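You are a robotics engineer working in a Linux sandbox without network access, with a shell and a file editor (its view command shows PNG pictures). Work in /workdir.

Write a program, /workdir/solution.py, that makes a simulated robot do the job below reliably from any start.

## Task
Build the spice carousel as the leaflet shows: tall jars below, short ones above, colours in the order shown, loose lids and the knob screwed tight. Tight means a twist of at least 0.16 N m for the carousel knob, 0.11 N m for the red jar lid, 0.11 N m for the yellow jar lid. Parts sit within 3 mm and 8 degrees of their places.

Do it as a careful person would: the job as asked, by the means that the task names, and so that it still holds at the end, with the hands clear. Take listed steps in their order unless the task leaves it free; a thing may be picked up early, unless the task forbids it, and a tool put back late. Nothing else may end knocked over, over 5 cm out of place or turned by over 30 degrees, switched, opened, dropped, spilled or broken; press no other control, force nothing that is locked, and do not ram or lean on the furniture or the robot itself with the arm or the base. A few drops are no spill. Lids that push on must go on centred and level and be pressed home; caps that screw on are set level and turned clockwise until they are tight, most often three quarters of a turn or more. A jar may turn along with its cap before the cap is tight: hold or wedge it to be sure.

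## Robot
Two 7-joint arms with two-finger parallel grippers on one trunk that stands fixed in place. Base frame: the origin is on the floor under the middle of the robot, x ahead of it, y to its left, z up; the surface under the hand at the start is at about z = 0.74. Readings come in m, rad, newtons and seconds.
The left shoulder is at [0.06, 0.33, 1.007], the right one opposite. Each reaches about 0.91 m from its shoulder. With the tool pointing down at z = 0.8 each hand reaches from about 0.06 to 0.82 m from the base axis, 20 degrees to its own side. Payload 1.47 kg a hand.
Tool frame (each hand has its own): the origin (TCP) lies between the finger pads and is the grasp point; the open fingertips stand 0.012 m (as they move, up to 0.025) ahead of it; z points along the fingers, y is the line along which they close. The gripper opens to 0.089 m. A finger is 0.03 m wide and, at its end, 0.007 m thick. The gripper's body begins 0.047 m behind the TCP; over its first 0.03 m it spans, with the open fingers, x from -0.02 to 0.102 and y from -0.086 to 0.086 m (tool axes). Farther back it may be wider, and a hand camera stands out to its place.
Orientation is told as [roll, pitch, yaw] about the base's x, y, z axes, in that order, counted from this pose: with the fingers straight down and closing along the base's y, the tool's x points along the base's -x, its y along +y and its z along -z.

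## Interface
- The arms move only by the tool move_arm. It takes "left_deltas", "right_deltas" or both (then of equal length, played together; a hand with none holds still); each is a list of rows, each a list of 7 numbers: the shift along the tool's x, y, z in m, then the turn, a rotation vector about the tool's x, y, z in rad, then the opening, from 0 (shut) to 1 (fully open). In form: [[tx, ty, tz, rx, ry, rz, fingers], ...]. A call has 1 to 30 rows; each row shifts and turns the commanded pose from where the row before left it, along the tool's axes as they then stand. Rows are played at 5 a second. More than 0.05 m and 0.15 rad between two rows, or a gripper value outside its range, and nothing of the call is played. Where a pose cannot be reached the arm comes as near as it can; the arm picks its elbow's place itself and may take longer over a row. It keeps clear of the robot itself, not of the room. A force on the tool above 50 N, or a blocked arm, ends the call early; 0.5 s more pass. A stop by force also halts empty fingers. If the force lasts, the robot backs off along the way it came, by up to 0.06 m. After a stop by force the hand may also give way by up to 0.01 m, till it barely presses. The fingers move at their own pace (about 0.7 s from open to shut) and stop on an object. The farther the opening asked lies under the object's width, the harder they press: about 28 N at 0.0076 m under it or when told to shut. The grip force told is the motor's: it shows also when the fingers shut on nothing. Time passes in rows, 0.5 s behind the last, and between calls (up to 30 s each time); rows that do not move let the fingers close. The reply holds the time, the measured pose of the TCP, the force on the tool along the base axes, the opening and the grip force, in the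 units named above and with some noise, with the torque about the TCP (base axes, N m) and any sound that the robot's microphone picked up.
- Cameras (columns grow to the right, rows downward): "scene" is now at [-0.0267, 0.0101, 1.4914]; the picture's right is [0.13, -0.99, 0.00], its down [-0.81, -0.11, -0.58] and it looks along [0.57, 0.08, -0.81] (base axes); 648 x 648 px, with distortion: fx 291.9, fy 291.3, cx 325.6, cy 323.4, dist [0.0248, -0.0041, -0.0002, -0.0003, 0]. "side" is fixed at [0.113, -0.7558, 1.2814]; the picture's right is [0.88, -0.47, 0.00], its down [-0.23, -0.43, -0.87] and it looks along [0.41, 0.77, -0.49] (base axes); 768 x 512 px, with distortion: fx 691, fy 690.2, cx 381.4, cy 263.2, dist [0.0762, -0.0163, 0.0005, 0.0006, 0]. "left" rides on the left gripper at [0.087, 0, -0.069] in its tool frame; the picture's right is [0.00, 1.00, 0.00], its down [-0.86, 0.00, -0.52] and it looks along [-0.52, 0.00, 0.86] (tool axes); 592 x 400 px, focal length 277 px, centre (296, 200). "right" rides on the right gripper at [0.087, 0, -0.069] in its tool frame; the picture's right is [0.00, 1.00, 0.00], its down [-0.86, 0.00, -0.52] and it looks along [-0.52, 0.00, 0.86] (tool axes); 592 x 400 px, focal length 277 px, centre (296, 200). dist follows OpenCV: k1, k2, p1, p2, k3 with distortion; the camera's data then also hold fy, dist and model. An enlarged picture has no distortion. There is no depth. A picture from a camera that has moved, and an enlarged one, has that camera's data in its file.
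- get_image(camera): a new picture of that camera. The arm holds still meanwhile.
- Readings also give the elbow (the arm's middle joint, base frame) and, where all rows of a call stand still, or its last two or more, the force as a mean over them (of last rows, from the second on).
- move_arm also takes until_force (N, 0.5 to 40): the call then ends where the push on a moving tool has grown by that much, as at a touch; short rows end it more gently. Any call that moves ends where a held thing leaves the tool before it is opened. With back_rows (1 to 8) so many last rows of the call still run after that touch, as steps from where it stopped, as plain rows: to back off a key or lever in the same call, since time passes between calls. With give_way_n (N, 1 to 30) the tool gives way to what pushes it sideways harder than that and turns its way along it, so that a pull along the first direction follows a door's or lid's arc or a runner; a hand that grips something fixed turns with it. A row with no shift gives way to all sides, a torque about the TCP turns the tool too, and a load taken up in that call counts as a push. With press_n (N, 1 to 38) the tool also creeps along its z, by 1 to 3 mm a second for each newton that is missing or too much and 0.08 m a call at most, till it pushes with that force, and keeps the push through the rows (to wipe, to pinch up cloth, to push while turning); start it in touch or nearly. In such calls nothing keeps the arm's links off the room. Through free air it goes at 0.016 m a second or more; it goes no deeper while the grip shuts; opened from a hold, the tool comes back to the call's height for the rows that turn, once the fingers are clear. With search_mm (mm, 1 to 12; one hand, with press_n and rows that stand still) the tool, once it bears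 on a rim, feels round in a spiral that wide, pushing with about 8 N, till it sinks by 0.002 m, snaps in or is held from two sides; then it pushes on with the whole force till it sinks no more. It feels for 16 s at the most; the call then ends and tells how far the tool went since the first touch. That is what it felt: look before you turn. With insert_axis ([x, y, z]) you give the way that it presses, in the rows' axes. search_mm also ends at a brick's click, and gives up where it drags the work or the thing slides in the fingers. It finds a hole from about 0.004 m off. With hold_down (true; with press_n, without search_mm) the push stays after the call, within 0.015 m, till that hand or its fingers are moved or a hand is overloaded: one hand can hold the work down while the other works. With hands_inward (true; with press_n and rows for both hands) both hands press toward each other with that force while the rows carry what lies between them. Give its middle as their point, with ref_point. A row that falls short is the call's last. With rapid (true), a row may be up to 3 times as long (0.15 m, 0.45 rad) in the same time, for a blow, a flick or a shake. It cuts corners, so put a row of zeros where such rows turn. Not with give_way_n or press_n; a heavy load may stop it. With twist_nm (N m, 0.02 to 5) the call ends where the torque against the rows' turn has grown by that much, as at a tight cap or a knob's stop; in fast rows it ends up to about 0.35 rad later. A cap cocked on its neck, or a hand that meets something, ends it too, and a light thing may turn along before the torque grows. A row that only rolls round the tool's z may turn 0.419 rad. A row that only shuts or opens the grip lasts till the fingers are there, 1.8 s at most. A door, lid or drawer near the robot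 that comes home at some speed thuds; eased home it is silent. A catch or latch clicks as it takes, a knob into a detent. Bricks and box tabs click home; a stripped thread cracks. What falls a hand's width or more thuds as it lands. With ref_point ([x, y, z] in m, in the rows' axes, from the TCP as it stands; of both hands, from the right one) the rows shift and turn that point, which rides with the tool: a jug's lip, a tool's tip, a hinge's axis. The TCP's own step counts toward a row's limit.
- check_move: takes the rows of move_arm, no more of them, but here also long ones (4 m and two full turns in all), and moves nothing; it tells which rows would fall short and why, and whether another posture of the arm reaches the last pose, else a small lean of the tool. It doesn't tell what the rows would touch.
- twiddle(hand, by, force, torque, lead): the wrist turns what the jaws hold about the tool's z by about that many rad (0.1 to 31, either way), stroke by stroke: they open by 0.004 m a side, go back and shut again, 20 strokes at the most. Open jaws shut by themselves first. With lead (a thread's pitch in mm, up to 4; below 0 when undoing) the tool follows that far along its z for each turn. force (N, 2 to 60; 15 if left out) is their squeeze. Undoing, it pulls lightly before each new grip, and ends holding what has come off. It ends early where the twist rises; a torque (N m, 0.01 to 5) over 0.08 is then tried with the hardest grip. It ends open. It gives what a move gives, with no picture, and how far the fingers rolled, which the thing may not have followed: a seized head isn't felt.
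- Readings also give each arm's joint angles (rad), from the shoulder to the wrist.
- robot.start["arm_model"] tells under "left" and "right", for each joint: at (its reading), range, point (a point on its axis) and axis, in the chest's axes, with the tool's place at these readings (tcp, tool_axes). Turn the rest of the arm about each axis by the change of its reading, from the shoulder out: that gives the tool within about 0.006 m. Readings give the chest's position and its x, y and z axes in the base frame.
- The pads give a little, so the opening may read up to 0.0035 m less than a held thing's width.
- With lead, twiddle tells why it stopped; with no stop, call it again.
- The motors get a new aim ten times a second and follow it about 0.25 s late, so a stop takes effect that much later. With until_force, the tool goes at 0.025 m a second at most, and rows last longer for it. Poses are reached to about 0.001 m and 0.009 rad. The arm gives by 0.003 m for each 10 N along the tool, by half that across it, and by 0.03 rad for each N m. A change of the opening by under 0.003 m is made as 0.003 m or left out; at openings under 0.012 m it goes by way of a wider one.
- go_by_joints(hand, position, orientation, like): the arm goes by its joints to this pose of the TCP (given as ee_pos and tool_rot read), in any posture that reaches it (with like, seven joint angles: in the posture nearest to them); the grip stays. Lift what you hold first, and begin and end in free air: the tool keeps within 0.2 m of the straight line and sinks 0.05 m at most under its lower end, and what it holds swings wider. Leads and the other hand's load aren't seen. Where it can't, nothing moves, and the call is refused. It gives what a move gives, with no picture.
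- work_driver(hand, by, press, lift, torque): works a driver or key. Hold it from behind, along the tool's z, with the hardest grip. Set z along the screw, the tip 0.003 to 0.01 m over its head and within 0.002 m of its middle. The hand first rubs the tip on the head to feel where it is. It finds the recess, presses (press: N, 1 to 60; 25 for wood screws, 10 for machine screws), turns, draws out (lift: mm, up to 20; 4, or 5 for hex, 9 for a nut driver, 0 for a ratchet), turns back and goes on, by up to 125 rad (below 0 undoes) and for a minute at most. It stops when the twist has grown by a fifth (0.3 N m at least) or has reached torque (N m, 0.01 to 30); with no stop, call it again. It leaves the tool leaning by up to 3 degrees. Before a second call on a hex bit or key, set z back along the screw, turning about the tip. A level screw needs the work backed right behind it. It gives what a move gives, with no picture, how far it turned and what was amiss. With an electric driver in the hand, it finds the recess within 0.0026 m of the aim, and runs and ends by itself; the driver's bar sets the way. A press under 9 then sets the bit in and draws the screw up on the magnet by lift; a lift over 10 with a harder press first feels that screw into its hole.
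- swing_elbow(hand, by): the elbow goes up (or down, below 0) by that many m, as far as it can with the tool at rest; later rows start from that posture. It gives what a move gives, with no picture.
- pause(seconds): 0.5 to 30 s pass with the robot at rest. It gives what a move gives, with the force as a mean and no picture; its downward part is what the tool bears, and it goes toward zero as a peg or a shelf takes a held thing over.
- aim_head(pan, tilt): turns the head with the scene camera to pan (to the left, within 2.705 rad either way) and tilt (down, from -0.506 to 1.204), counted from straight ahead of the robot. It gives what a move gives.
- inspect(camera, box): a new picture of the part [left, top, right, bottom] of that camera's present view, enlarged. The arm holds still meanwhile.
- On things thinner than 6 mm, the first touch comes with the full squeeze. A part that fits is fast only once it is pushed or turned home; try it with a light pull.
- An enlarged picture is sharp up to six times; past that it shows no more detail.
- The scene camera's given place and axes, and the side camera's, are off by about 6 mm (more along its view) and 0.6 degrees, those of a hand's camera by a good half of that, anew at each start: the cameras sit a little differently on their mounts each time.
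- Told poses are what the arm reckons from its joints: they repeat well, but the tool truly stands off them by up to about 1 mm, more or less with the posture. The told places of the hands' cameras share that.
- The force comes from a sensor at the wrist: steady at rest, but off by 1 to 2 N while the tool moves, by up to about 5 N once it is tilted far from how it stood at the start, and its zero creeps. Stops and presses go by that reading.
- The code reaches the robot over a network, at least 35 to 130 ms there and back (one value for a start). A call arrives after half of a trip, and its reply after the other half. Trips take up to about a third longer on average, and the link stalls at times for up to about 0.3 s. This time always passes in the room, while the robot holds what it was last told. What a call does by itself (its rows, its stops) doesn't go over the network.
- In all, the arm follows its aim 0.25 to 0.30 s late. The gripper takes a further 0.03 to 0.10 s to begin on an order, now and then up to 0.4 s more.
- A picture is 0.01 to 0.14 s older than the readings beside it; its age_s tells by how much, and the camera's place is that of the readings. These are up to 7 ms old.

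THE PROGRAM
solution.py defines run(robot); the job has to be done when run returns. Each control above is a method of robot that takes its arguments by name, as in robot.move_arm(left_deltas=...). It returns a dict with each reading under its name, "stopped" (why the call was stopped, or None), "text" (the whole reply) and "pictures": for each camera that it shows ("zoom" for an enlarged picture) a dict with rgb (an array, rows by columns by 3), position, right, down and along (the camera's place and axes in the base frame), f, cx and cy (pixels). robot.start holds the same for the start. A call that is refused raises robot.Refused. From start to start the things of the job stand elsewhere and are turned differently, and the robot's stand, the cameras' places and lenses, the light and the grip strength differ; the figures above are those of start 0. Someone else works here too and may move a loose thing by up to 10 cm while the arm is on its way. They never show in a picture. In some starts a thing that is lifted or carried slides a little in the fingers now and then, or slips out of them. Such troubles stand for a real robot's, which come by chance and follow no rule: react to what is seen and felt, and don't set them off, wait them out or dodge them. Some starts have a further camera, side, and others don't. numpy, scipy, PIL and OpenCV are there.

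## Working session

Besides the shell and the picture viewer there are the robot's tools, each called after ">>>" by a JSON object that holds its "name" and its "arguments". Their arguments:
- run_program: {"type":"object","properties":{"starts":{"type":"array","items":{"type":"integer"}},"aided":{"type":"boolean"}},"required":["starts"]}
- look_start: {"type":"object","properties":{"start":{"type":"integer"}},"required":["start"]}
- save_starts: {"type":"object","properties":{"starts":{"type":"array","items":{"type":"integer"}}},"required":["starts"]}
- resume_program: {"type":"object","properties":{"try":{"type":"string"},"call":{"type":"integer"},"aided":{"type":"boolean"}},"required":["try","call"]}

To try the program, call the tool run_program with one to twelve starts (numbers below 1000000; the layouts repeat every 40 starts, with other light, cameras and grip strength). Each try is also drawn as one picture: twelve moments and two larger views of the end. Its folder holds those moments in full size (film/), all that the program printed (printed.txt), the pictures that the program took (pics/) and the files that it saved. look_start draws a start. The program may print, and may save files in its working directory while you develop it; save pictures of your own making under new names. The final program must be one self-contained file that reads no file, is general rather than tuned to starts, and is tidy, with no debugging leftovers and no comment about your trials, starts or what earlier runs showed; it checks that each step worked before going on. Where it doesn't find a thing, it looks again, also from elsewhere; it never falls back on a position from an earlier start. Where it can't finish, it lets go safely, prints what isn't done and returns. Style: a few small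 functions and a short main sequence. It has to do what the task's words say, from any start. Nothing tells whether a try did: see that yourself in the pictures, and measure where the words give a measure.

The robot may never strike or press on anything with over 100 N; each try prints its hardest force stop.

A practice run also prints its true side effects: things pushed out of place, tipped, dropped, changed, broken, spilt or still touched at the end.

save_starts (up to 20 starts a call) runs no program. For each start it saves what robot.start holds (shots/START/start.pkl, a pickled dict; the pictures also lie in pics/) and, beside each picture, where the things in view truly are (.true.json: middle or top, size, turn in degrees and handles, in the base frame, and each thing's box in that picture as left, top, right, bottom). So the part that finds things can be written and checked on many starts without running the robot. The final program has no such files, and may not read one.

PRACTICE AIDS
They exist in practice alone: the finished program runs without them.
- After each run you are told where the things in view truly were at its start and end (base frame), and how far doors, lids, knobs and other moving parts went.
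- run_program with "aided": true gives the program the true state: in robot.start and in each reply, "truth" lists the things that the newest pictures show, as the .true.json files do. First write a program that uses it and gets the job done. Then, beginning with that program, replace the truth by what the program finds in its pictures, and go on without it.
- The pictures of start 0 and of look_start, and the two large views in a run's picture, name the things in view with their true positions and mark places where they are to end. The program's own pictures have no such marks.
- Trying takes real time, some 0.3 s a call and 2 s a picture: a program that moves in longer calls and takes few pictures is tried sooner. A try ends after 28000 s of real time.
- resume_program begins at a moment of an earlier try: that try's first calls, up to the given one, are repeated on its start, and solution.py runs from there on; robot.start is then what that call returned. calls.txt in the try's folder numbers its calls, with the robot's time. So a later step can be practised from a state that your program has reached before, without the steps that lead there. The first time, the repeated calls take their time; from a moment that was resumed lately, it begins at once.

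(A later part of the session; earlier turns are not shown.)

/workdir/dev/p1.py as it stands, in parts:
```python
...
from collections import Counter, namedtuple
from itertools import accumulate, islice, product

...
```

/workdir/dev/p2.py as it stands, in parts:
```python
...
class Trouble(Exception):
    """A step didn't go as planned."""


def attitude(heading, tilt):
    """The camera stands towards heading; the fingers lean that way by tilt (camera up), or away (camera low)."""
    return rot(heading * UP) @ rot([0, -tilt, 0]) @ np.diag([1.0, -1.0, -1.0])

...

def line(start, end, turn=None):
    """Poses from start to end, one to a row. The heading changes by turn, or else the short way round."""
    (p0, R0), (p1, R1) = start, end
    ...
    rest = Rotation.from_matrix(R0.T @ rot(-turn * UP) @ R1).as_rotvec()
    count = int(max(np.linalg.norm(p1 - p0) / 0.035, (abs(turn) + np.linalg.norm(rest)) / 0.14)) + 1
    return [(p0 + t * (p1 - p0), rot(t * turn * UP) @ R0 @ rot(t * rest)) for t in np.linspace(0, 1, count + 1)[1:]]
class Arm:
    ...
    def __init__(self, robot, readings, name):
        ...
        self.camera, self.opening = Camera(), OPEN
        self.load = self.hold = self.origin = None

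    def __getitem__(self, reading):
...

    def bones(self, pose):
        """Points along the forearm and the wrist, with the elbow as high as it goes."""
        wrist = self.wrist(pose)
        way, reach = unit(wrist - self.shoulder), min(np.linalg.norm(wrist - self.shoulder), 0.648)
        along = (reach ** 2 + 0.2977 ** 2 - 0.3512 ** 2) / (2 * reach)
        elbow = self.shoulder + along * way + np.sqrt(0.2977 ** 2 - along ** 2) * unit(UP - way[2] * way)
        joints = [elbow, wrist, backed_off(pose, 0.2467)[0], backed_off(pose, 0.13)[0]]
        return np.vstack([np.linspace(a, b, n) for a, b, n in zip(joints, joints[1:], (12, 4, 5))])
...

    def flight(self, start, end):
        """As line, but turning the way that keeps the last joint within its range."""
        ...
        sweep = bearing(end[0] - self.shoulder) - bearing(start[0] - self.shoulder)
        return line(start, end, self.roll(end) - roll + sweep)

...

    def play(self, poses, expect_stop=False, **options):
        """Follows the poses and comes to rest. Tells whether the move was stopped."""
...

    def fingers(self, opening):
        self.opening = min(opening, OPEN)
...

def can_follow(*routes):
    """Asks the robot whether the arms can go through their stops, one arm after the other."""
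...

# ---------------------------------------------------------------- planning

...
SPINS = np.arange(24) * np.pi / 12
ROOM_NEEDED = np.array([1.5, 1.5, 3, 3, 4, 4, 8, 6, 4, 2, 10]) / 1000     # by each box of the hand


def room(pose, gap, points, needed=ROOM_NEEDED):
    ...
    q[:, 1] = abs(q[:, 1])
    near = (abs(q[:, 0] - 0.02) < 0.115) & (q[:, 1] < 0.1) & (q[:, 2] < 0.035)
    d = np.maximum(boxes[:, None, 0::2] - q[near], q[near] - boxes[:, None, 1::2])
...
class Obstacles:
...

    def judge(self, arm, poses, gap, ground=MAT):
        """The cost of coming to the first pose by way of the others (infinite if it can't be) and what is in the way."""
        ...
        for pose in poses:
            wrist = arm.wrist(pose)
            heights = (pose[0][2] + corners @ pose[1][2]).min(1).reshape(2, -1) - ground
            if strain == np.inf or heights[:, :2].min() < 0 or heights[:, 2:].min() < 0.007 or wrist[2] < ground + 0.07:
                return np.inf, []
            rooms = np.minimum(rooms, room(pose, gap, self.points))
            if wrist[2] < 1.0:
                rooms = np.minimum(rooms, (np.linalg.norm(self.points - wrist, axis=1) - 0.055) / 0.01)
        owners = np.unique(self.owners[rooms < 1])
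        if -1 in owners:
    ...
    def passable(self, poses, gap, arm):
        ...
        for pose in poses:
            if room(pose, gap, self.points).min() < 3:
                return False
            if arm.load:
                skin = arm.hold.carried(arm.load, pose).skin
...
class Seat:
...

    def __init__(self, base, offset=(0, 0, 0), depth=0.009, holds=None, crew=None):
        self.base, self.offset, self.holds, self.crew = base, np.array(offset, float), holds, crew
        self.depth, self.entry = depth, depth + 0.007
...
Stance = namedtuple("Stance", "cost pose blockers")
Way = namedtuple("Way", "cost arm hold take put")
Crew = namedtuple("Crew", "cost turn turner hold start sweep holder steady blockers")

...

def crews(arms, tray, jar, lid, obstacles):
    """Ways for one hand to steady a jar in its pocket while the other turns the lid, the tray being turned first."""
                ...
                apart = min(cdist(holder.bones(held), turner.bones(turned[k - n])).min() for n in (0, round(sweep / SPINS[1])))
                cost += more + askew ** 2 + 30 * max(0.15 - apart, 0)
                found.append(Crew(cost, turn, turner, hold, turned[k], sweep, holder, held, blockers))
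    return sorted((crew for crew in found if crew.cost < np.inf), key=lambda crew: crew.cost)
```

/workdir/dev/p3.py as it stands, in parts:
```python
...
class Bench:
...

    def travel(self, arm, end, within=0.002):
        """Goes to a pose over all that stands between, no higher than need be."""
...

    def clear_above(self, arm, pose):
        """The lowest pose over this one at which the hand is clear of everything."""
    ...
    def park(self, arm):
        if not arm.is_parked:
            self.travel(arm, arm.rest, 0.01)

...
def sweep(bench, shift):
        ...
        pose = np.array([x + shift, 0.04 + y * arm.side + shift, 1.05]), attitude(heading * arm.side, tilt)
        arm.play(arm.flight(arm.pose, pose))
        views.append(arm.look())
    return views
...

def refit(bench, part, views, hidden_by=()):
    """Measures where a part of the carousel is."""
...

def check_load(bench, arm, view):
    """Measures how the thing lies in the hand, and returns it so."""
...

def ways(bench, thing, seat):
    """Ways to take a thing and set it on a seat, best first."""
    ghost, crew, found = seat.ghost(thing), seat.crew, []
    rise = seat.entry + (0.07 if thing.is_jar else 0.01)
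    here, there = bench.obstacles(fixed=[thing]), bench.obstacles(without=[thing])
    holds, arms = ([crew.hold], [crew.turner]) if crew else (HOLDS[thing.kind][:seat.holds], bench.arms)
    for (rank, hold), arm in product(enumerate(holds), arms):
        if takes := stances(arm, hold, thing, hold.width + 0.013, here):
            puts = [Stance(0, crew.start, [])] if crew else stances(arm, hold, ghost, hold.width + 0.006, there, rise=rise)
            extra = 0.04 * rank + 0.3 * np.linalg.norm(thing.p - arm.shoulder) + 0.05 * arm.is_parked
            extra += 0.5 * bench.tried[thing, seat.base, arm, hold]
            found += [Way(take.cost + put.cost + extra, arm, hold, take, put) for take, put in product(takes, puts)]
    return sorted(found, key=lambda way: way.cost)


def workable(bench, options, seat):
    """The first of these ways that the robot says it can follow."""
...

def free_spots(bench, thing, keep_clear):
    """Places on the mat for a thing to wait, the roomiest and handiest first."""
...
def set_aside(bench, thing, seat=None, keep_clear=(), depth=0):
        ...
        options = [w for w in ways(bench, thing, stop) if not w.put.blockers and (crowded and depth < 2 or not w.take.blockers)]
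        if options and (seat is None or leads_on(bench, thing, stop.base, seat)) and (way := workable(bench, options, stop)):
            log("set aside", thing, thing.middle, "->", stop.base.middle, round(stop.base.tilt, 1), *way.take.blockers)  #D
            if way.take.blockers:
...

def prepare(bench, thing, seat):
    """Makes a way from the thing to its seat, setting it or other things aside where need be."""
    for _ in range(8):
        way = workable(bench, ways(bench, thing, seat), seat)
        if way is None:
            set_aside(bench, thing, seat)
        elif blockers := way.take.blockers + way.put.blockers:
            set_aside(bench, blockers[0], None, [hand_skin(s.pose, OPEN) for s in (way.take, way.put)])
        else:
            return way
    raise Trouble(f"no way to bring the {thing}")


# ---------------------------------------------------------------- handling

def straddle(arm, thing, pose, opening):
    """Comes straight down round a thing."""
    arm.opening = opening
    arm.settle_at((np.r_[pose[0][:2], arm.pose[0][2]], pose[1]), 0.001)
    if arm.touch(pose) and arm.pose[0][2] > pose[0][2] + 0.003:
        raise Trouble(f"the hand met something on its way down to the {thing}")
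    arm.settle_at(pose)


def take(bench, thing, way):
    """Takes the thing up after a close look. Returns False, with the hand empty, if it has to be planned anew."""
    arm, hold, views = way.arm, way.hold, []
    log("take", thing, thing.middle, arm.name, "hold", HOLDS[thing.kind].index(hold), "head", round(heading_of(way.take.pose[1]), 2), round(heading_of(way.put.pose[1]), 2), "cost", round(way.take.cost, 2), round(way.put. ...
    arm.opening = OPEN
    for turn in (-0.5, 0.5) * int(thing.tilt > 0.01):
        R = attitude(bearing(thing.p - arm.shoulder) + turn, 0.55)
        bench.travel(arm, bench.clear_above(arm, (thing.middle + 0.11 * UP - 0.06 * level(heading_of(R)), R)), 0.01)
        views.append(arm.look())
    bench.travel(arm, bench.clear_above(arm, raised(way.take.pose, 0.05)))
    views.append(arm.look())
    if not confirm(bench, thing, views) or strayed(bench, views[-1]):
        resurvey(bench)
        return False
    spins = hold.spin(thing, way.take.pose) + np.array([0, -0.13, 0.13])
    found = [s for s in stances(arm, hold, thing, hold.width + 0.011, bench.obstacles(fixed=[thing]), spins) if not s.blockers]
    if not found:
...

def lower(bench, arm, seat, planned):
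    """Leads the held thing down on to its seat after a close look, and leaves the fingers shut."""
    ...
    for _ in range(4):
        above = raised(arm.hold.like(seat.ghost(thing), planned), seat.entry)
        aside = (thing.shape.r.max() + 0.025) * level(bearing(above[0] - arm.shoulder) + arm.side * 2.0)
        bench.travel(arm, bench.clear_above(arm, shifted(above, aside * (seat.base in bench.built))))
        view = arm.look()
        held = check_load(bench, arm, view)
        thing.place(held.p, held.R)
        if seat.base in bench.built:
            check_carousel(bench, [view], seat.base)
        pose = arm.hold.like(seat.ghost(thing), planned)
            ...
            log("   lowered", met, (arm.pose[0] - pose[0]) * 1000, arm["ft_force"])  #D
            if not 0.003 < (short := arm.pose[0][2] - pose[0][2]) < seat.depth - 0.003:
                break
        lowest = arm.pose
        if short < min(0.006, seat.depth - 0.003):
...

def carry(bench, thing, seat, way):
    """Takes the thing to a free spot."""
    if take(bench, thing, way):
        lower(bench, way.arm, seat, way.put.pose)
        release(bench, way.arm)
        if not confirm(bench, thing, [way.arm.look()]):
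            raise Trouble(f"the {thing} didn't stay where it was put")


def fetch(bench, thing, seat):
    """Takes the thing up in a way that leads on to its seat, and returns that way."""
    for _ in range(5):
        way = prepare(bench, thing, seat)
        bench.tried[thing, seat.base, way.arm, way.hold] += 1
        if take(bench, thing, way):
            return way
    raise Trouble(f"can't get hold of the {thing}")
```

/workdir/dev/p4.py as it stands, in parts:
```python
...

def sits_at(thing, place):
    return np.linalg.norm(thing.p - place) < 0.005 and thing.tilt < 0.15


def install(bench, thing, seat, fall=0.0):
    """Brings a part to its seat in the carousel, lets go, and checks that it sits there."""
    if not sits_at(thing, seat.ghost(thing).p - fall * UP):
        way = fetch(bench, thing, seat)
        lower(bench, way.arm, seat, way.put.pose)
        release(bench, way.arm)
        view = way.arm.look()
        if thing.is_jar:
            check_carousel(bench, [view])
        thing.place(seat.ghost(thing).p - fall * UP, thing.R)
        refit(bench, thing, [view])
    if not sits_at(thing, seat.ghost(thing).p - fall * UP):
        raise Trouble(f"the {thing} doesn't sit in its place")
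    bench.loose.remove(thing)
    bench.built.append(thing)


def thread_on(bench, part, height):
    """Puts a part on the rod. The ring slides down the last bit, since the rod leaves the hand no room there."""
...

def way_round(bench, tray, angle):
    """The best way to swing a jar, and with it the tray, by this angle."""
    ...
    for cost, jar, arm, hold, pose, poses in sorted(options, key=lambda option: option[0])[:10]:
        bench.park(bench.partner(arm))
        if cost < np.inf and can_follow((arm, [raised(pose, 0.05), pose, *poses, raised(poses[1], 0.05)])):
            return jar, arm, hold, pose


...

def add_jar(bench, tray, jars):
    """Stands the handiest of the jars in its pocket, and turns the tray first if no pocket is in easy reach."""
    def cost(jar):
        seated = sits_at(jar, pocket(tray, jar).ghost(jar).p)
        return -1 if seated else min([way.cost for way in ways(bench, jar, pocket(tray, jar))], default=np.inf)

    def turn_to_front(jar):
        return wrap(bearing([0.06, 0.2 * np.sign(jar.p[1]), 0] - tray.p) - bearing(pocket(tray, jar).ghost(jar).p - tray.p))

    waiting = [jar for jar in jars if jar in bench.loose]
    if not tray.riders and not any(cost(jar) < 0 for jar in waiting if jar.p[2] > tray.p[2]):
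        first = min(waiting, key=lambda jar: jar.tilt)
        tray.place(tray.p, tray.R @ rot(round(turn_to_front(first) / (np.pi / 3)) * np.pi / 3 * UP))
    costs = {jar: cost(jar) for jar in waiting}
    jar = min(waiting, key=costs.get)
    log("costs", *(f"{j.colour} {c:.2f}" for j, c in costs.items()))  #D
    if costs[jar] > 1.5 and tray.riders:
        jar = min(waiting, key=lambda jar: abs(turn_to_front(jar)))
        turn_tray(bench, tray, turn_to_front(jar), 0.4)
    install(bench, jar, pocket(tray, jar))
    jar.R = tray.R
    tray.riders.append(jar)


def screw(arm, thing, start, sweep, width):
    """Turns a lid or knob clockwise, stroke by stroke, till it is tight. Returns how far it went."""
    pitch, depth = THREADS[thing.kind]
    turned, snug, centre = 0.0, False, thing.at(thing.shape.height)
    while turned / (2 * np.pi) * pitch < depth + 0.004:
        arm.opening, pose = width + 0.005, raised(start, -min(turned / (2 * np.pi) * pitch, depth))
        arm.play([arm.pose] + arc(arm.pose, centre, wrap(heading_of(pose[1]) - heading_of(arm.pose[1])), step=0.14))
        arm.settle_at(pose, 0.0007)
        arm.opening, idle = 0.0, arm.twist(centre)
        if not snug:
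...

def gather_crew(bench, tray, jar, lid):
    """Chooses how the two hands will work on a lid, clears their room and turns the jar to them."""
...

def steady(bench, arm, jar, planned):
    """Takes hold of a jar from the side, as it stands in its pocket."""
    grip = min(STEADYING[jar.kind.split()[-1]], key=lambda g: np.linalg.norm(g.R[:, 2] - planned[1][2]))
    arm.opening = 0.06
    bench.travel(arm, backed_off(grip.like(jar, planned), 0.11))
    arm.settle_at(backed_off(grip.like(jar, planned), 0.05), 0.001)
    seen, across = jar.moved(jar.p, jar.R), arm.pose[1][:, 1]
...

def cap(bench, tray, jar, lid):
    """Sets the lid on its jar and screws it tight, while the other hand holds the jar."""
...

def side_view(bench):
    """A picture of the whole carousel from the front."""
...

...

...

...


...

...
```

View /workdir/a.png

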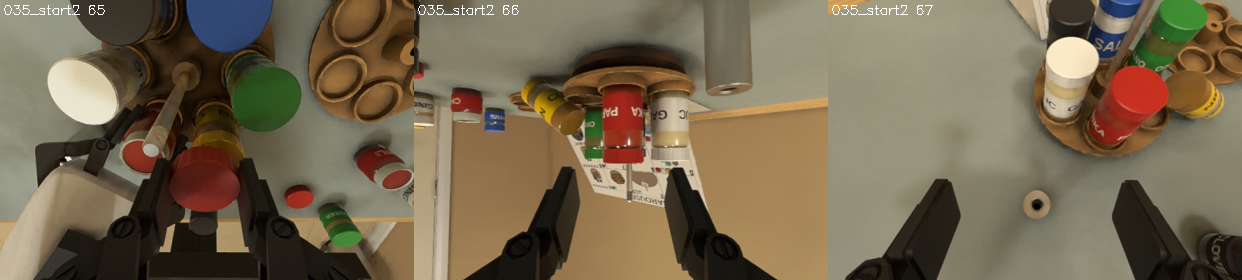

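```bash
cd /workdir/dev
cp -r ../dev /tmp/dev_035; python3 - <<'P'
from ed import *
sub('p1.py',("from itertools import accumulate, islice, product","from itertools import islice, product"))
between('p2.py','def can_follow(','# ---------------------------------------------------------------- planning','')
sub('p2.py',
('''    """A step didn't go as planned."""
''','''    """A step didn't go as planned."""


class Replan(Exception):
    """Nothing is amiss, but the step has to be planned anew."""
'''),
('''def line(start, end, turn=None):
    """Poses from start to end, one to a row. The heading''','''def line(start, end, turn=None, split=1):
    """Poses from start to end, split to a row. The heading'''),
("(abs(turn) + np.linalg.norm(rest)) / 0.14)) + 1","(abs(turn) + np.linalg.norm(rest)) / 0.14) + 1) * split"),
('''        self.load = self.hold = self.origin = None
''','''        self.load = self.hold = self.origin = None
'''),
('''    def bones(self, pose):
        """Points along the forearm and the wrist, with the elbow as high as it goes."""
        wrist = self.wrist(pose)
''','''    def elbow(self, wrist):
        """Where the elbow is when it stands as high as it goes."""
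'''),
('''        elbow = self.shoulder + along * way + np.sqrt(0.2977 ** 2 - along ** 2) * unit(UP - way[2] * way)
        joints = [elbow, wrist, backed''','''        return self.shoulder + along * way + np.sqrt(0.2977 ** 2 - along ** 2) * unit(UP - way[2] * way)

    def posture(self, pose):
        """Roughly the joint angles for a pose, with the elbow high and the forearm untwisted."""
        elbow = self.elbow(wrist := self.wrist(pose))
        azimuth = bearing(wrist - self.shoulder)
        upper, fore, tool = (np.arctan2(v @ level(azimuth), v[2]) for v in (elbow - self.shoulder, wrist - elbow, pose[1][:, 2]))
        upper, fore = upper - 0.177, fore + 0.223
        angles = -self.side * azimuth, upper, 0, fore - upper, 0, tool % (2 * np.pi) - fore, self.side * self.roll(pose)
        return [float(angle) for angle in angles]

    def bones(self, pose):
        """Points along the forearm and the wrist."""
        joints = [self.elbow(wrist := self.wrist(pose)), wrist, backed'''),
("    def flight(self, start, end):","    def flight(self, start, end, split=1):"),
("self.roll(end) - roll + sweep)","self.roll(end) - roll + sweep, split)"),
('''    def play(self, poses''','''    def reaches(self, stops):
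        """Asks the robot whether the arm, as it stands, can go through these poses."""
        legs = [self.flight(a, b) for a, b in zip([self.pose, *stops], stops)]
        skip = sum(map(len, legs)) // (30 - len(legs)) + 1
        rows = self.rows([pose for leg in legs for pose in leg[::-skip][::-1]])
        try:
            text = self.robot.check_move(**{f"{self.name}_deltas": rows})["text"]
        except self.robot.Refused:
            log("   check refused")  #D
            return False
        if "every row is in reach" not in text: log("   check:", text[text.find("(row"):][:130])  #D
        return "every row is in reach" in text

    def swing_to(self, pose):
        """Goes to a pose by the joints, which undoes the twists that rows leave in the arm."""
        angles = Rotation.from_matrix(pose[1] @ TOOL_AT_ZERO).as_euler("xyz")
        try:
            self.readings.update(self.robot.go_by_joints(
                hand=self.name, position=pose[0].tolist(), orientation=angles.tolist(), like=self.posture(pose)))
            note(self, self.readings, pose)  #D
        except self.robot.Refused as refusal:
            log("   swing refused", str(refusal)[:200])  #D
            pass

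    def play(self, poses'''),
("            if room(pose, gap, self.points).min() < 3:\n                return False\n",
 "            if room(pose, gap, self.points, ROOM_IN_FLIGHT).min() < 1 or self.wrist_room(arm, pose).min() < 1:\n                return False\n"),
('''            wrist = arm.wrist(pose)
            heights''','''            heights'''),
(''' or wrist[2] < ground + 0.07:''',''' or arm.wrist(pose)[2] < ground + 0.07:'''),
('''            rooms = np.minimum(rooms, room(pose, gap, self.points))
            if wrist[2] < 1.0:
                rooms = np.minimum(rooms, (np.linalg.norm(self.points - wrist, axis=1) - 0.055) / 0.01)
''','''            rooms = np.minimum(rooms, np.minimum(room(pose, gap, self.points), self.wrist_room(arm, pose)))
'''),
('''    def judge(self''','''    def wrist_room(self, arm, pose):
        wrist = arm.wrist(pose)
        return (cdist([wrist], self.points)[0] - 0.055) / 0.01 if wrist[2] < 1.0 else np.array(3.0)

    def judge(self'''),
("     # by each box of the hand\n","     # by each box of the hand\nROOM_IN_FLIGHT = np.maximum(2 * ROOM_NEEDED, 0.014)\n"),
("(abs(q[:, 0] - 0.02) < 0.115) & (q[:, 1] < 0.1) & (q[:, 2] < 0.035)","(abs(q[:, 0] - 0.02) < 0.115) & (q[:, 1] < 0.105) & (q[:, 2] < 0.04)"),
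("depth=0.009, holds=None, crew=None):\n        self.base, self.offset, self.holds, self.crew = base, np.array(offset, float), holds, crew",
 "depth=0.009, holds=None):\n        self.base, self.offset, self.holds = base, np.array(offset, float), holds"),
('Way = namedtuple("Way", "cost arm hold take put")','Way = namedtuple("Way", "cost key arm hold take put")'),
('"cost turn turner hold start sweep holder steady blockers"','"cost key turn turner hold start sweep holder steady blockers"'),
("def crews(arms, tray, jar, lid, obstacles):","def crews(arms, tray, jar, lid, obstacles, tried):"),
('''                cost += more + askew ** 2 + 30 * max(0.15 - apart, 0)
                found.append(Crew(cost, turn,''','''                cost += more + askew ** 2 + 30 * max(0.15 - apart, 0) + tried[key := (jar.kind, turner, side)]
                found.append(Crew(cost, key, turn,'''),
)
between('p3.py','    def travel(','    def clear_above(','''    def route(self, arm, start, end):
        """The poses over start and end between which the hand passes over everything, no higher than need be."""
        obstacles = self.obstacles(without=[arm.load], points=[self.partner(arm).skin])
        for top in np.arange(min(start[0][2], end[0][2]), 1.16, 0.012):
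            a, b = (raised(pose, max(top - pose[0][2], 0)) for pose in (start, end))
            if obstacles.passable([a, *arm.flight(a, b, 4)], max(arm.opening, arm.gap), arm):
                return a, b
        return start, end

    def travel(self, arm, end, within=0.002):
        """Goes to a pose by rows."""
        a, b = self.route(arm, start := arm.pose, end)
        arm.play((line(start, a) + [a]) * int(a[0][2] > start[0][2]) + arm.flight(a, b))
        if b[0][2] > end[0][2]:
            arm.settle_at(b, 0.005)
        arm.settle_at(end, within)

    def gate(self, arm, pose):
        """A pose like this one, but well within reach and high enough to be swung to or from."""
        out = (pose[0] - arm.shoulder) * [1, 1, 0]
        pose = shifted(pose, unit(out) * min(0.55 - np.linalg.norm(out), 0))
        lowest = min(hand_skin(pose, OPEN)[:, 2].min(), arm.wrist(pose)[2] - 0.05)
        return raised(pose, max(max(t.at(t.shape.height)[2] for t in self.built) + 0.065 - lowest, 0))

    def approach(self, arm, end, within=0.002):
        """Brings the empty hand to a pose, with the arm in its plain posture."""
        if np.linalg.norm((gate := self.gate(arm, arm.pose))[0] - arm.pose[0]) > 0.005:
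            self.travel(arm, gate, 0.02)
        arm.swing_to(gate := self.gate(arm, end))
        if not np.allclose(arm.pose[0], end[0], atol=within) or arm.gap < arm.opening - 0.003:
            self.travel(arm, end, within)

''')
sub('p3.py',("            self.travel(arm, arm.rest, 0.01)","            self.approach(arm, arm.rest, 0.01)"),
("        arm.play(arm.flight(arm.pose, pose))\n","        arm.play(arm.flight(arm.pose, pose))\n"))
between('p3.py','def refit(','def check_load(','''def refit(bench, part, views):
    """Measures where a part of the carousel is, and returns how much higher it seems than it should be."""
    before = part.p
    share = fit([part], views, STANDING if part is bench.foot else BUILT_IN, bench.things)[0]
    higher, ray = part.p[2] - before[2], np.mean([unit(part.at(0.04) - view.p) for view in views], 0)
    shift = -higher * ray * 6 * ray[2] / (6 * ray[2] ** 2 + 1)       # a picture tells least along its line of sight
    part.place(np.r_[(part.p + shift)[:2], before[2]], part.R)
    log("   refit", part, round(share / bench.typical, 2), ((part.p - before)[:2] * 1000).round(1), round(higher * 1000, 1), part.p, part.R[:2, 2].round(3), round(bearing(part.R[:, 0]), 3))  #D
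    if share < 0.45 * bench.typical:
        raise Trouble(f"the {part} isn't where it should be")
    return higher


def check_carousel(bench, views, base=None):
    """Measures the top tray with its jars, or the foot before there is one, and then the base, a jar or the foot."""
    top = ([bench.foot] + [t for t in bench.built if t.kind == "tray"])[-1]
    for measured in dict.fromkeys([top, base or top]):
        refit(bench, measured, views)
        for part in bench.built:
            if not part.is_jar and not measured.is_jar:
                part.place(part.p + (measured.at(0.02) - part.at(0.02)) * [1, 1, 0], part.R)


''')
between('p3.py','def ways(','def free_spots(','''def ways(bench, thing, seat):
    """Ways to take a thing and set it on a seat, best first. Those that were tried in vain count as worse."""
    ghost, found = seat.ghost(thing), []
    rise = seat.entry + (0.07 if thing.is_jar else 0.01)
    here, there = bench.obstacles(fixed=[thing]), bench.obstacles(without=[thing])
    for (rank, hold), arm in product(enumerate(HOLDS[thing.kind][:seat.holds]), bench.arms):
        key = arm, hold, *np.rint(np.r_[thing.p, ghost.p] / 0.03)
        if bench.tried[key] < 1 and (takes := stances(arm, hold, thing, hold.width + 0.013, here)):
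            extra = 0.04 * rank + 0.3 * np.linalg.norm(thing.p - arm.shoulder) + 0.05 * arm.is_parked + bench.tried[key]
            for take, put in product(takes, stances(arm, hold, ghost, hold.width + 0.006, there, rise=rise)):
                twist = 0.05 * abs(arm.roll(take.pose) - arm.roll(put.pose))
                found.append(Way(take.cost + put.cost + extra + twist, key, arm, hold, take, put))
    return sorted(found, key=lambda way: way.cost)


''')
sub('p3.py',('''        if options and (seat is None or leads_on(bench, thing, stop.base, seat)) and (way := workable(bench, options, stop)):
''','''        if options and (seat is None or leads_on(bench, thing, stop.base, seat)):
            way = options[0]
'''))
between('p3.py','def prepare(','def lower(','''def prepare(bench, thing, seat):
    """Makes a way from the thing to its seat, setting it or other things aside where need be."""
    for _ in range(8):
        if not (options := ways(bench, thing, seat)):
            set_aside(bench, thing, seat)
        elif blockers := options[0].take.blockers + options[0].put.blockers:
            set_aside(bench, blockers[0], None, [hand_skin(s.pose, OPEN) for s in (options[0].take, options[0].put)])
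        else:
            return options[0]
    raise Trouble(f"no way to bring the {thing}")


# ---------------------------------------------------------------- handling

def hover(bench, arm, pose, height=0.05):
    """Brings the open hand over a pose, with the other one out of the way, and takes a picture."""
    bench.park(bench.partner(arm))
    arm.opening = OPEN
    bench.approach(arm, bench.clear_above(arm, raised(pose, height)))
    return arm.look()


def insist(bench, key, possible):
    """Gives up a plan that the arm can't follow."""
    if not possible:
        bench.tried[key] += 1
        raise Replan


def straddle(arm, thing, pose, opening):
    """Comes straight down round a thing."""
    arm.opening = opening
    arm.settle_at((np.r_[pose[0][:2], arm.pose[0][2]], pose[1]), 0.001)
    if arm.touch(pose) and arm.pose[0][2] > pose[0][2] + 0.003:
        raise Trouble(f"the hand met something on its way down to the {thing}")
    arm.settle_at(pose)


def lookout(bench, arm, seat, pose):
    """The pose over a seat from which the hand sees it past what it holds."""
    aside = 0.045 * level(bearing(pose[0] - arm.shoulder) + arm.side * 2.0)
    return bench.clear_above(arm, shifted(raised(pose, seat.entry), aside * (seat.base in bench.built)))


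def can_carry(bench, thing, seat, way):
    """Whether the arm, as it stands over the thing, can take it all the way to its seat."""
    arm, stops = way.arm, [way.take.pose]
    arm.load, arm.hold, arm.opening = thing, way.hold, way.hold.width
    for end in (lookout(bench, arm, seat, way.put.pose), raised(way.put.pose, seat.entry)):
        stops += [*bench.route(arm, stops[-1], end), end]
    arm.load, arm.opening = None, OPEN
    return arm.reaches(stops + [way.put.pose])


def take(bench, thing, seat, way):
    """Takes the thing up after a close look, from three sides if it doesn't stand upright."""
    arm, hold = way.arm, way.hold
    log("take", thing, thing.middle, arm.name, "hold", HOLDS[thing.kind].index(hold), "head", round(heading_of(way.take.pose[1]), 2), round(heading_of(way.put.pose[1]), 2), "cost", round(way.take.cost, 2), round(way.put.cost, 2))  #D
    sides = [attitude(bearing(thing.p - arm.shoulder) + turn, 0.55) for turn in (-0.5, 0.5) * int(thing.tilt > 0.01)]
    views = [hover(bench, arm, (thing.middle - 0.06 * level(heading_of(R)), R), 0.11) for R in sides]
    views.append(hover(bench, arm, way.take.pose))
    if not confirm(bench, thing, views) or strayed(bench, views[-1]):
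        resurvey(bench)
        raise Replan
    spins = hold.spin(thing, way.take.pose) + np.array([0, -0.13, 0.13])
    found = [s for s in stances(arm, hold, thing, hold.width + 0.011, bench.obstacles(fixed=[thing]), spins) if not s.blockers]
    insist(bench, way.key, found and can_carry(bench, thing, seat, way))
    bench.tried[way.key] += 0.4
    straddle(arm, thing, found[0].pose, hold.width + 0.012)
    arm.grip(hold.width)
    p, R = arm.origin = arm.pose
    arm.load, arm.hold = thing, Hold((thing.p - p) @ R * [1, 0, 1] + hold.p * [0, 1, 0], R.T @ thing.R, hold.width)
    arm.go(bench.clear_above(arm, raised(arm.pose, 0.03)))


''')
sub('p3.py',('''        above = raised(arm.hold.like(seat.ghost(thing), planned), seat.entry)
        aside = (thing.shape.r.max() + 0.025) * level(bearing(above[0] - arm.shoulder) + arm.side * 2.0)
        bench.travel(arm, bench.clear_above(arm, shifted(above, aside * (seat.base in bench.built))))
''','''        bench.travel(arm, lookout(bench, arm, seat, arm.hold.like(seat.ghost(thing), planned)))
'''),
("        if seat.base in bench.built:\n            check_carousel","        if seat.base in bench.built and seat.base is not bench.foot:\n            check_carousel"),
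('''            if not 0.003 < (short := arm.pose[0][2] - pose[0][2]) < seat.depth - 0.003:
                break
''','''            short = arm.pose[0][2] - pose[0][2]
            if short > seat.depth - 0.003 and seat.base is bench.foot and arm.feel_for_hole():
                pose = np.r_[arm.pose[0][:2], pose[0][2]], pose[1]
            elif not 0.003 < short < seat.depth - 0.003:
                break
'''))
sub('p2.py',('''    def fingers(self, opening):''','''    def feel_for_hole(self):
        """Rubs what the hand holds round on what it bears on, till it sinks. Tells whether it did."""
        height = self.pose[0][2]
        self.play([self.pose], expect_stop=True, press_n=8, search_mm=5, insert_axis=(-self.pose[1][2]).tolist())
        log("   felt", (height - self.pose[0][2]) * 1000, self.readings["text"][-300:])  #D
        return self.pose[0][2] < height - 0.004

    def fingers(self, opening):'''))
between('p3.py','def carry(',None,'''def carry(bench, thing, seat, way):
    """Takes the thing to a free spot."""
    take(bench, thing, seat, way)
    lower(bench, way.arm, seat, way.put.pose)
    release(bench, way.arm)
    if not confirm(bench, thing, [way.arm.look()]):
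        raise Trouble(f"the {thing} didn't stay where it was put")


def bring(bench, thing, seat):
    """Takes the thing and sets it on its seat. Returns the arm, which still holds it."""
    way = prepare(bench, thing, seat)
    if seat.base is bench.foot:                               # what the hand will hold hides the rod
        check_carousel(bench, [hover(bench, way.arm, way.put.pose, seat.entry + 0.02)], bench.foot)
    take(bench, thing, seat, way)
    lower(bench, way.arm, seat, way.put.pose)
    return way.arm
''')
between('p4.py','def sits_at(','def thread_on(','''def sits_at(thing, place):
    return np.linalg.norm(thing.p - place) < 0.005 and thing.tilt < 0.15


def install(bench, thing, seat, fall=0.0):
    """Brings a part to its seat in the carousel, lets go, and checks that it sits there."""
    if not sits_at(thing, seat.ghost(thing).p - fall * UP):
        release(bench, arm := bring(bench, thing, seat))
        view = arm.look()
        if thing.is_jar:
            check_carousel(bench, [view])
        thing.place(seat.ghost(thing).p - fall * UP, thing.R)
        if abs(refit(bench, thing, [view])) > 0.005 or not sits_at(thing, seat.ghost(thing).p - fall * UP):
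            raise Trouble(f"the {thing} doesn't sit in its place")
    thing.place(seat.ghost(thing).p - fall * UP, seat.base.R if thing.is_jar else thing.R)
    bench.loose.remove(thing)
    bench.built.append(thing)


''')
between('p4.py','def way_round(','def add_jar(','''def ways_round(bench, tray, angle):
    """Ways to swing a jar, and with it the tray, by this angle."""
    near, around, found = bench.obstacles(), bench.obstacles(without=[tray, *tray.riders]), []
    for jar, arm in product(tray.riders, bench.arms):
        for hold in HOLDS[jar.kind][:4]:
            key = arm, hold, jar, round(3 * bearing(jar.p - tray.p))
            for start in stances(arm, hold, jar, hold.width + 0.009, near):
                poses = [swung(start.pose, tray.p, angle * t) for t in (1, 0.5)]
                cost, blockers = around.judge(arm, poses, hold.width)
                cost += start.cost + arm.strain(raised(poses[0], 0.05)) + 0.2 * arm.is_parked + 2 * bench.tried[key]
                found += [(cost, key, start.pose)] * int(cost < np.inf and not blockers + start.blockers)
    return sorted(found, key=lambda way: way[0])


def turn_tray(bench, tray, angle, within):
    """Turns a tray on the rod by swinging one of its jars round."""
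    goal = bearing(tray.R[:, 0]) + angle
    for _ in range(9):
        rest = wrap(goal - bearing(tray.R[:, 0]))
        if abs(rest) < within:
            return
        steps = [rest / np.ceil(abs(rest) / most) for most in (1.35, 0.6)]
        step, options = next(((s, options) for s in steps if (options := ways_round(bench, tray, s))), (0, []))
        if not options:
            break
        _, key, pose = options[0]
        arm, hold, jar, _ = key
        log("turn", round(step, 3), "by", jar, arm.name, HOLDS[jar.kind].index(hold))  #D
        check_carousel(bench, [hover(bench, arm, pose)], jar)
        path = [swung(pose, tray.p, step * t) for t in (0, 0.5, 1)]
        insist(bench, key, arm.reaches([*path, raised(path[2], 0.05)]))
        straddle(arm, jar, hold.like(jar, pose), hold.width + 0.008)
        arm.grip(hold.width)
        arm.play(arc(arm.pose, tray.p, step + 0.015 * np.sign(step)))
        tray.place(tray.p, rot(step * UP) @ tray.R)
        release(bench, arm)
        check_carousel(bench, [arm.look()])
    raise Trouble("the tray doesn't turn as it should")


def turn_to_front(tray, point, side):
    """The turn that brings a point of the tray to face the shoulder on this side."""
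    return wrap(bearing([0.06, 0.2 * np.sign(side), 0] - tray.p) - bearing(point - tray.p))


def cost_to_bring(bench, thing, seat):
    return min([way.cost for way in ways(bench, thing, seat)], default=np.inf)


''')
between('p4.py','def add_jar(','def screw(','''def add_jar(bench, tray, jars):
    """Stands the handiest of the jars in its pocket, and turns the tray first if no pocket is in easy reach."""
    def seated(jar):
        return sits_at(jar, pocket(tray, jar).ghost(jar).p)

    def turn(jar):
        return turn_to_front(tray, pocket(tray, jar).ghost(jar).p, jar.p[1])

    waiting = [jar for jar in jars if jar in bench.loose]
    if not tray.riders and not any(map(seated, waiting)):     # any pocket will do for the first
        sixths = round(turn(min(waiting, key=lambda jar: jar.tilt)) / (np.pi / 3))
        tray.place(tray.p, tray.R @ rot(sixths * np.pi / 3 * UP))
    costs = {jar: -1 if seated(jar) else cost_to_bring(bench, jar, pocket(tray, jar)) for jar in waiting}
    jar = min(waiting, key=costs.get)
    log("costs", *(f"{j.colour} {c:.2f}" for j, c in costs.items()))  #D
    if costs[jar] > 1.5 and tray.riders:
        jar = min(waiting, key=lambda jar: abs(turn(jar)))
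        turn_tray(bench, tray, turn(jar), 0.4)
    install(bench, jar, pocket(tray, jar))
    tray.riders.append(jar)


def set_lid(bench, tray, jar, lid):
    """Sets a lid level on its jar."""
    seat = Seat(jar, (jar.shape.height - 0.009) * UP)
    if cost_to_bring(bench, lid, seat) > 1.0:
        turn_tray(bench, tray, turn_to_front(tray, jar.p, lid.p[1]), 0.4)
    release(bench, bring(bench, lid, seat))
    jar.kind = jar.kind.split()[-1]
    bench.loose.remove(lid)


''')
between('p4.py','def gather_crew(','def steady(','''def gather_crew(bench, tray, jar):
    """Chooses how the two hands will work on a jar's lid, clears their room and turns the jar to them."""
    for _ in range(5):
        obstacles = bench.obstacles(without=[tray, *tray.riders])
        if not (options := crews(bench.arms, tray, jar, lid_on(jar), obstacles, bench.tried)):
            break
        crew = options[0]
        log("crew", round(crew.cost, 2), crew.turner.name, "turn", round(crew.turn, 2), "hold", HOLDS["lid"].index(crew.hold), "sweep", round(crew.sweep, 2), *crew.blockers)  #D
        if not crew.blockers:
            turn_tray(bench, tray, crew.turn, 0.06)
            return crew
        set_aside(bench, crew.blockers[0], None, [hand_skin(backed_off(crew.steady, d), OPEN) for d in (0, 0.05, 0.1)])
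    raise Trouble(f"no way for two hands to work on the {jar}")


def lid_on(jar):
    return Thing("lid", jar.colour, jar.at(jar.shape.height - 0.0095), jar.R)


''')
sub('p4.py',("def steady(bench, arm, jar, planned):","def steady(bench, crew, jar):"),
('''    grip = min(STEADYING[jar.kind.split()[-1]], key''','''    arm, planned = crew.holder, crew.steady
    grip = min(STEADYING[jar.kind], key'''),
('''    bench.travel(arm, backed_off(grip.like(jar, planned), 0.11))
''','''    bench.approach(arm, backed_off(grip.like(jar, planned), 0.11))
    insist(bench, crew.key, arm.reaches([grip.like(jar, planned)]))
'''))
sub('p2.py',("STEADYING[jar.kind.split()[-1]]","STEADYING[jar.kind]"))
between('p4.py','def cap(','def side_view(','''def screw_lid(bench, tray, jar):
    """Screws a jar's lid tight, while the other hand holds the jar."""
    crew = gather_crew(bench, tray, jar)
    turner, holder = crew.turner, crew.holder
    bench.park(turner)
    try:
        steady(bench, crew, jar)
        turner.opening = OPEN
        bench.approach(turner, bench.clear_above(turner, raised(crew.start, 0.04)))
        check_carousel(bench, [turner.look()], jar)
        start = crew.hold.like(lid := lid_on(jar), crew.start)
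        insist(bench, crew.key, turner.reaches([start, swung(start, lid.p, -crew.sweep)]))
        straddle(turner, lid, start, 0.048)
        turned = screw(turner, lid, start, crew.sweep, 0.043)
        log("tight after", round(turned, 2))  #D
    finally:
        if not turner.is_parked:
            release(bench, turner)
            bench.park(turner)
        if np.linalg.norm(holder.pose[0] - jar.middle) < 0.08:
            holder.fingers(0.05)
            holder.go(backed_off(holder.pose, 0.11))
    check_carousel(bench, [holder.look()], jar)
    bench.park(holder)


''')
sub('p4.py',('''    bench.park(bench.partner(arm))
    heading = bearing(bench.foot.p - arm.shoulder)
    bench.travel(arm, bench.clear_above(arm, (bench.foot.at(0.2) - 0.16 * level(heading), attitude(heading, 1.3))), 0.01)
    return arm.look()''','''    heading = bearing(bench.foot.p - arm.shoulder)
    return hover(bench, arm, (bench.foot.p - 0.16 * level(heading), attitude(heading, 1.3)), 0.2)'''))
between('p4.py','def screw_knob(','def let_go(','''def set_knob(bench, knob):
    """Sets the knob on the rod and starts its thread."""
    arm = bring(bench, knob, Seat(bench.foot, (HEIGHTS["knob"] + 0.0075) * UP, 0.0075, holds=3))
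    arm.play(arc(arm.pose, bench.foot.p, -0.3))
    release(bench, arm)
    bench.loose.remove(knob)
    bench.built.append(knob)


def screw_knob(bench, knob):
    """Screws the knob tight, in strokes as long as the arm allows."""
    obstacles, options = bench.obstacles(without=[knob]), []
    for key in product(bench.arms, HOLDS["knob"][:3]):
        arm, hold = key
        poses = [hold.tool(knob, spin) for spin in SPINS]
        costs = [obstacles.judge(arm, [raised(pose, h) for h in (0, -0.008)], 0.04)[0] + arm.strain(raised(pose, 0.04)) for pose in poses]
        cost, k, sweep = best_stroke(np.array(costs) / 8, (3, 6, 9, 11)[:max(4 - int(bench.tried[key]), 1)])
        options.append((cost + 0.02 * (arm.is_parked + bench.tried[key]), key, poses[k], sweep))
    cost, key, start, sweep = min(options, key=lambda option: option[0])
    if cost == np.inf:
        raise Trouble("no way to turn the knob")
    arm, hold = key
    log("knob", arm.name, HOLDS["knob"].index(hold), sweep)  #D
    check_carousel(bench, [hover(bench, arm, start, 0.04)])
    knob.place(knob.p, np.eye(3))
    start = hold.like(knob, start)
    insist(bench, key, arm.reaches([swung(start, knob.p, -sweep * t) for t in (0, 0.3, 0.6, 1, 0.6, 0.3, 0)]))
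    straddle(arm, knob, start, hold.width + 0.01)
    turned = screw(arm, knob, start, sweep, hold.width)
    log("tight after", round(turned, 2))  #D
    release(bench, arm)


''')
between('p4.py','def attempt(','def kit(','''def attempt(bench, step, *parts):
    """Does a step. If something goes wrong, it clears the hands, looks over the table and starts afresh."""
    troubles, upset = 0, False
    for _ in range(6 * TRIES):
        try:
            if upset:
                let_go(bench)
                resurvey(bench)
            upset = False
            step(bench, *parts)
            return True
        except Replan:
            log("Replan")  #D
            continue
        except Trouble as trouble:
            print(f"Trouble: {trouble}")
            troubles, upset = troubles + 1, True
            if troubles == TRIES:
                break
    return False


''')
sub('p4.py',('''    lower_tray, upper_tray = parts("tray")
''','''    def lid_steps(name, tray, lid):
        jar, = parts(name)
        return [(f"lid of the {jar}", set_lid, tray, jar, lid), (f"lid of the {jar}", screw_lid, tray, jar)]

    lower_tray, upper_tray = parts("tray")
'''),
('''            ("yellow lid", cap, lower_tray, *parts("yellow open"), *parts("yellow lid")),
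            ("tall red jar's lid", cap, lower_tray, *parts("red open tall"), parts("red lid")[0]),
''','''            *lid_steps("yellow open tall", lower_tray, *parts("yellow lid")),
            *lid_steps("red open tall", lower_tray, parts("red lid")[0]),
'''),
('''            ("short red jar's lid", cap, upper_tray, *parts("red open short"), parts("red lid")[1]),
''','''            *lid_steps("red open short", upper_tray, parts("red lid")[1]),
'''),
('''            ("knob", screw_knob, *parts("knob")),
''','''            ("knob", set_knob, *parts("knob")),
            ("knob", screw_knob, *parts("knob")),
'''))
sub('tail.py',("def note(arm, reply):","def note(arm, reply, swing=None):\n    if swing is not None and (abs(arm['joint angles'] - arm.posture(swing)).max() > 0.9 or np.linalg.norm(arm.pose[0] - swing[0]) > 0.004): log('   swung', arm.name, arm['joint angles'].round(1), np.round(arm.posture(swing), 1), ((arm.pose[0] - swing[0]) * 1000).round())"))
P
cat > x1.py <<'P'
def run(robot):
    robot=Counted(robot)
    bench=Bench(robot,Thing("foot","wood"),kit()); DEV['all']=bench.things; restore(bench,RESUME); L,R=bench.arms
    L.readings.update(robot.start); L.opening=0; R.opening=.048
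    def pics(): L.look(); robot.get_image(camera='side') if 'side' in robot.start['pictures'] else None
    pics(); R.fingers(max(R.opening,R.gap+.007)); R.go(raised(R.pose,.05)); R.fingers(OPEN); pics()
    R.play(R.flight(R.pose,R.rest)); pics(); L.fingers(.053); pics(); L.go(backed_off(L.pose,.11)); pics()
    for arm,pose in ((L,L.rest),(R,R.rest),(L,(np.array([.5,.2,.9]),attitude(-.5,.66))),(L,(np.array([.5,.2,.9]),attitude(1.,.66))),(L,(np.array([.5,.1,.93]),attitude(2.3,-1.))),(L,(np.array([.5,.1,.97]),attitude(2.2,-1.57))),(L,(np.array([.5,.1,.97]),attitude(3.,-1.57))),(L,(np.array([.5,.1,.97]),attitude(-1.,1.3))),(L,L.rest)):
        t=arm.readings['clock']; c=DEV['calls']; bench.approach(arm,pose); print(arm['joint angles'].round(1),np.round(arm.posture(pose),1),round(arm.readings['clock']-t,1),DEV['calls']-c,(arm['elbow']-arm.elbow(arm.wrist(pose))).round(2))
P
./res.sh 035_start2 9; cat x1.py >> ../solution.py
```

```text
1678 ../solution.py/workdir/runs/035_start2/state9.pkl call 366
```

>>> {"name": "resume_program", "arguments": {"try": "035_start2", "call": 439}}

```text
start 2: the program crashed; ended at 776 s after 33 calls; force stops 0; side effects: none; picture: runs/036_start2/film.png
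truly, at the start (base frame, m): carousel foot middle [0.674, -0.055, 0.831], turned -89.0 degrees; glide ring middle [0.526, 0.056, 0.75], turned 160.0 degrees; spacer sleeve middle [0.594, 0.083, 0.781], turned -73.0 degrees; carousel tray middle [0.746, 0.172, 0.761], turned 39.0 degrees; paprika jar middle [0.579, 0.22, 0.787], turned 66.0 degrees; cumin jar middle [0.574, 0.146, 0.787], turned 17.0 degrees; oregano jar middle [0.438, 0.344, 0.788], turned 52.0 degrees; salt jar middle [0.531, 0.345, 0.788], turned -165.0 degrees; pepper jar middle [0.451, 0.09, 0.788], turned -22.0 degrees; garlic jar middle [0.456, 0.231, 0.788], turned 156.0 degrees; carousel tray middle [0.686, -0.27, 0.761], turned -89.0 degrees; chili jar middle [0.543, -0.302, 0.772], turned 169.0 degrees; turmeric jar middle [0.479, -0.457, 0.773], turned -150.0 degrees; coriander jar middle [0.424, -0.282, 0.773], turned -12.0 degrees; thyme jar middle [0.62, -0.438, 0.773], turned 71.0 degrees; cloves jar middle [0.457, -0.062, 0.773], turned 49.0 degrees
truly, at the end (base frame, m): carousel foot middle [0.674, -0.055, 0.831], turned -89.0 degrees; glide ring middle [0.674, -0.055, 0.768], turned -18.0 degrees; spacer sleeve middle [0.594, 0.083, 0.781], turned -73.0 degrees; carousel tray middle [0.674, -0.055, 0.787], turned -123.0 degrees; paprika jar middle [0.627, -0.024, 0.818], turned 44.0 degrees; cumin jar middle [0.609, -0.133, 0.79], turned 62.0 degrees; oregano jar middle [0.671, -0.113, 0.819], turned -140.0 degrees; salt jar middle [0.722, -0.088, 0.819], turned -18.0 degrees; pepper jar middle [0.727, -0.029, 0.819], turned 141.0 degrees; garlic jar middle [0.678, 0.002, 0.819], turned 50.0 degrees; carousel tray middle [0.686, -0.27, 0.761], turned -89.0 degrees;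 chili jar middle [0.543, -0.302, 0.772], turned 169.0 degrees; turmeric jar middle [0.479, -0.457, 0.773], turned -150.0 degrees; coriander jar middle [0.424, -0.282, 0.773], turned -12.0 degrees; thyme jar middle [0.62, -0.438, 0.773], turned 71.0 degrees; cloves jar middle [0.457, -0.062, 0.773], turned 49.0 degrees
[-0.6 -0.7 -0.1  2.5  0.1  1.  -0.4] [-0.7 -0.7  0.   2.5  0.   1.  -0.3] 4.8 2 [-0.02  0.02 -0.  ]
[-0.6 -0.7 -0.1  2.5  0.1  1.  -0.4] [-0.7 -0.7  0.   2.5  0.   1.  -0.3] 4.4 1 [-0.02 -0.02 -0.  ]
[ 1.1 -0.2 -0.8  2.7  0.6 -0.1 -0.8] [ 0.2 -0.1  0.   2.8  0.  -0.1 -0.2] 3.4 2 [ 0.01  0.04 -0.  ]
[ 0.1  0.1  0.5  2.3 -0.9  1.   2.1] [0.7 0.1 0.  2.3 0.  0.8 1.3] 6.3 3 [0.   0.02 0.  ]
[387/4]    swung left [ 1.3 -0.5 -0.7  2.6  1.   0.   1.8] [ 0.3 -0.3  0.   2.6  0.  -0.1  2.8] [-1.  0. -0.]
[ 2.  -0.9 -1.4  2.7  0.8 -0.5  1.6] [ 0.3  0.   0.   2.7  0.  -0.5  2.8] 5.6 3 [ 0.08  0.2  -0.11]
[390/4]    swung left [ 1.9 -1.4 -1.3  2.7  0.3 -0.5  1.7] [ 0.2 -0.   0.   2.7  0.  -1.1  2.7] [ 0. -0. -0.]
[ 1.9 -1.7 -1.7  2.8 -0.  -0.6  1.4] [ 0.2  0.4  0.   2.7  0.  -1.5  2.7] 5.0 3 [-0.03  0.3  -0.28]
[393/4]    swing refused it found no way there; nothing moved
   ! 394 left ['(row 14: the arm is stretched; short by 0.001 m and 0.087 rad)']
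   ! 395 left ['(row 1: joint 1 at its end (1 is at the shoulder); short by 0.002 m and 0.122 rad)']
   ! 397 left ['(row 1: joint 1, 6 at its end (1 is at the shoulder); short by 0.026 m and 0.0 rad)']
   ! 398 left ['(row 1: joint 1, 6 at its end (1 is at the shoulder); short by 0.021 m and 0.0 rad)']
   ! 399 left ['(row 1: joint 1, 6 at its end (1 is at the shoulder); short by 0.019 m and 0.017 rad)']
Traceback (most recent call last):
  File "solution.py", line 1687, in run
    t=arm.readings['clock']; c=DEV['calls']; bench.approach(arm,pose); print(arm['joint angles'].round(1),np.round(arm.posture(pose),1),round(arm.readings['clock']-t,1),DEV['calls']-c,(arm['elbow']-arm.elbow(arm.wrist(pose))).round(2))
                                             ~~~~~~~~~~~~~~^^^^^^^^^^
  File "solution.py", line 931, in approach
    self.travel(arm, end, within)
    ~~~~~~~~~~~^^^^^^^^^^^^^^^^^^
  File "solution.py", line 916, in travel
    arm.settle_at(end, within)
    ~~~~~~~~~~~~~^^^^^^^^^^^^^
  File "solution.py", line 666, in settle_at
    raise Trouble(f"the {self.name} arm falls short")
<run_path>.Trouble: the left arm falls short
```

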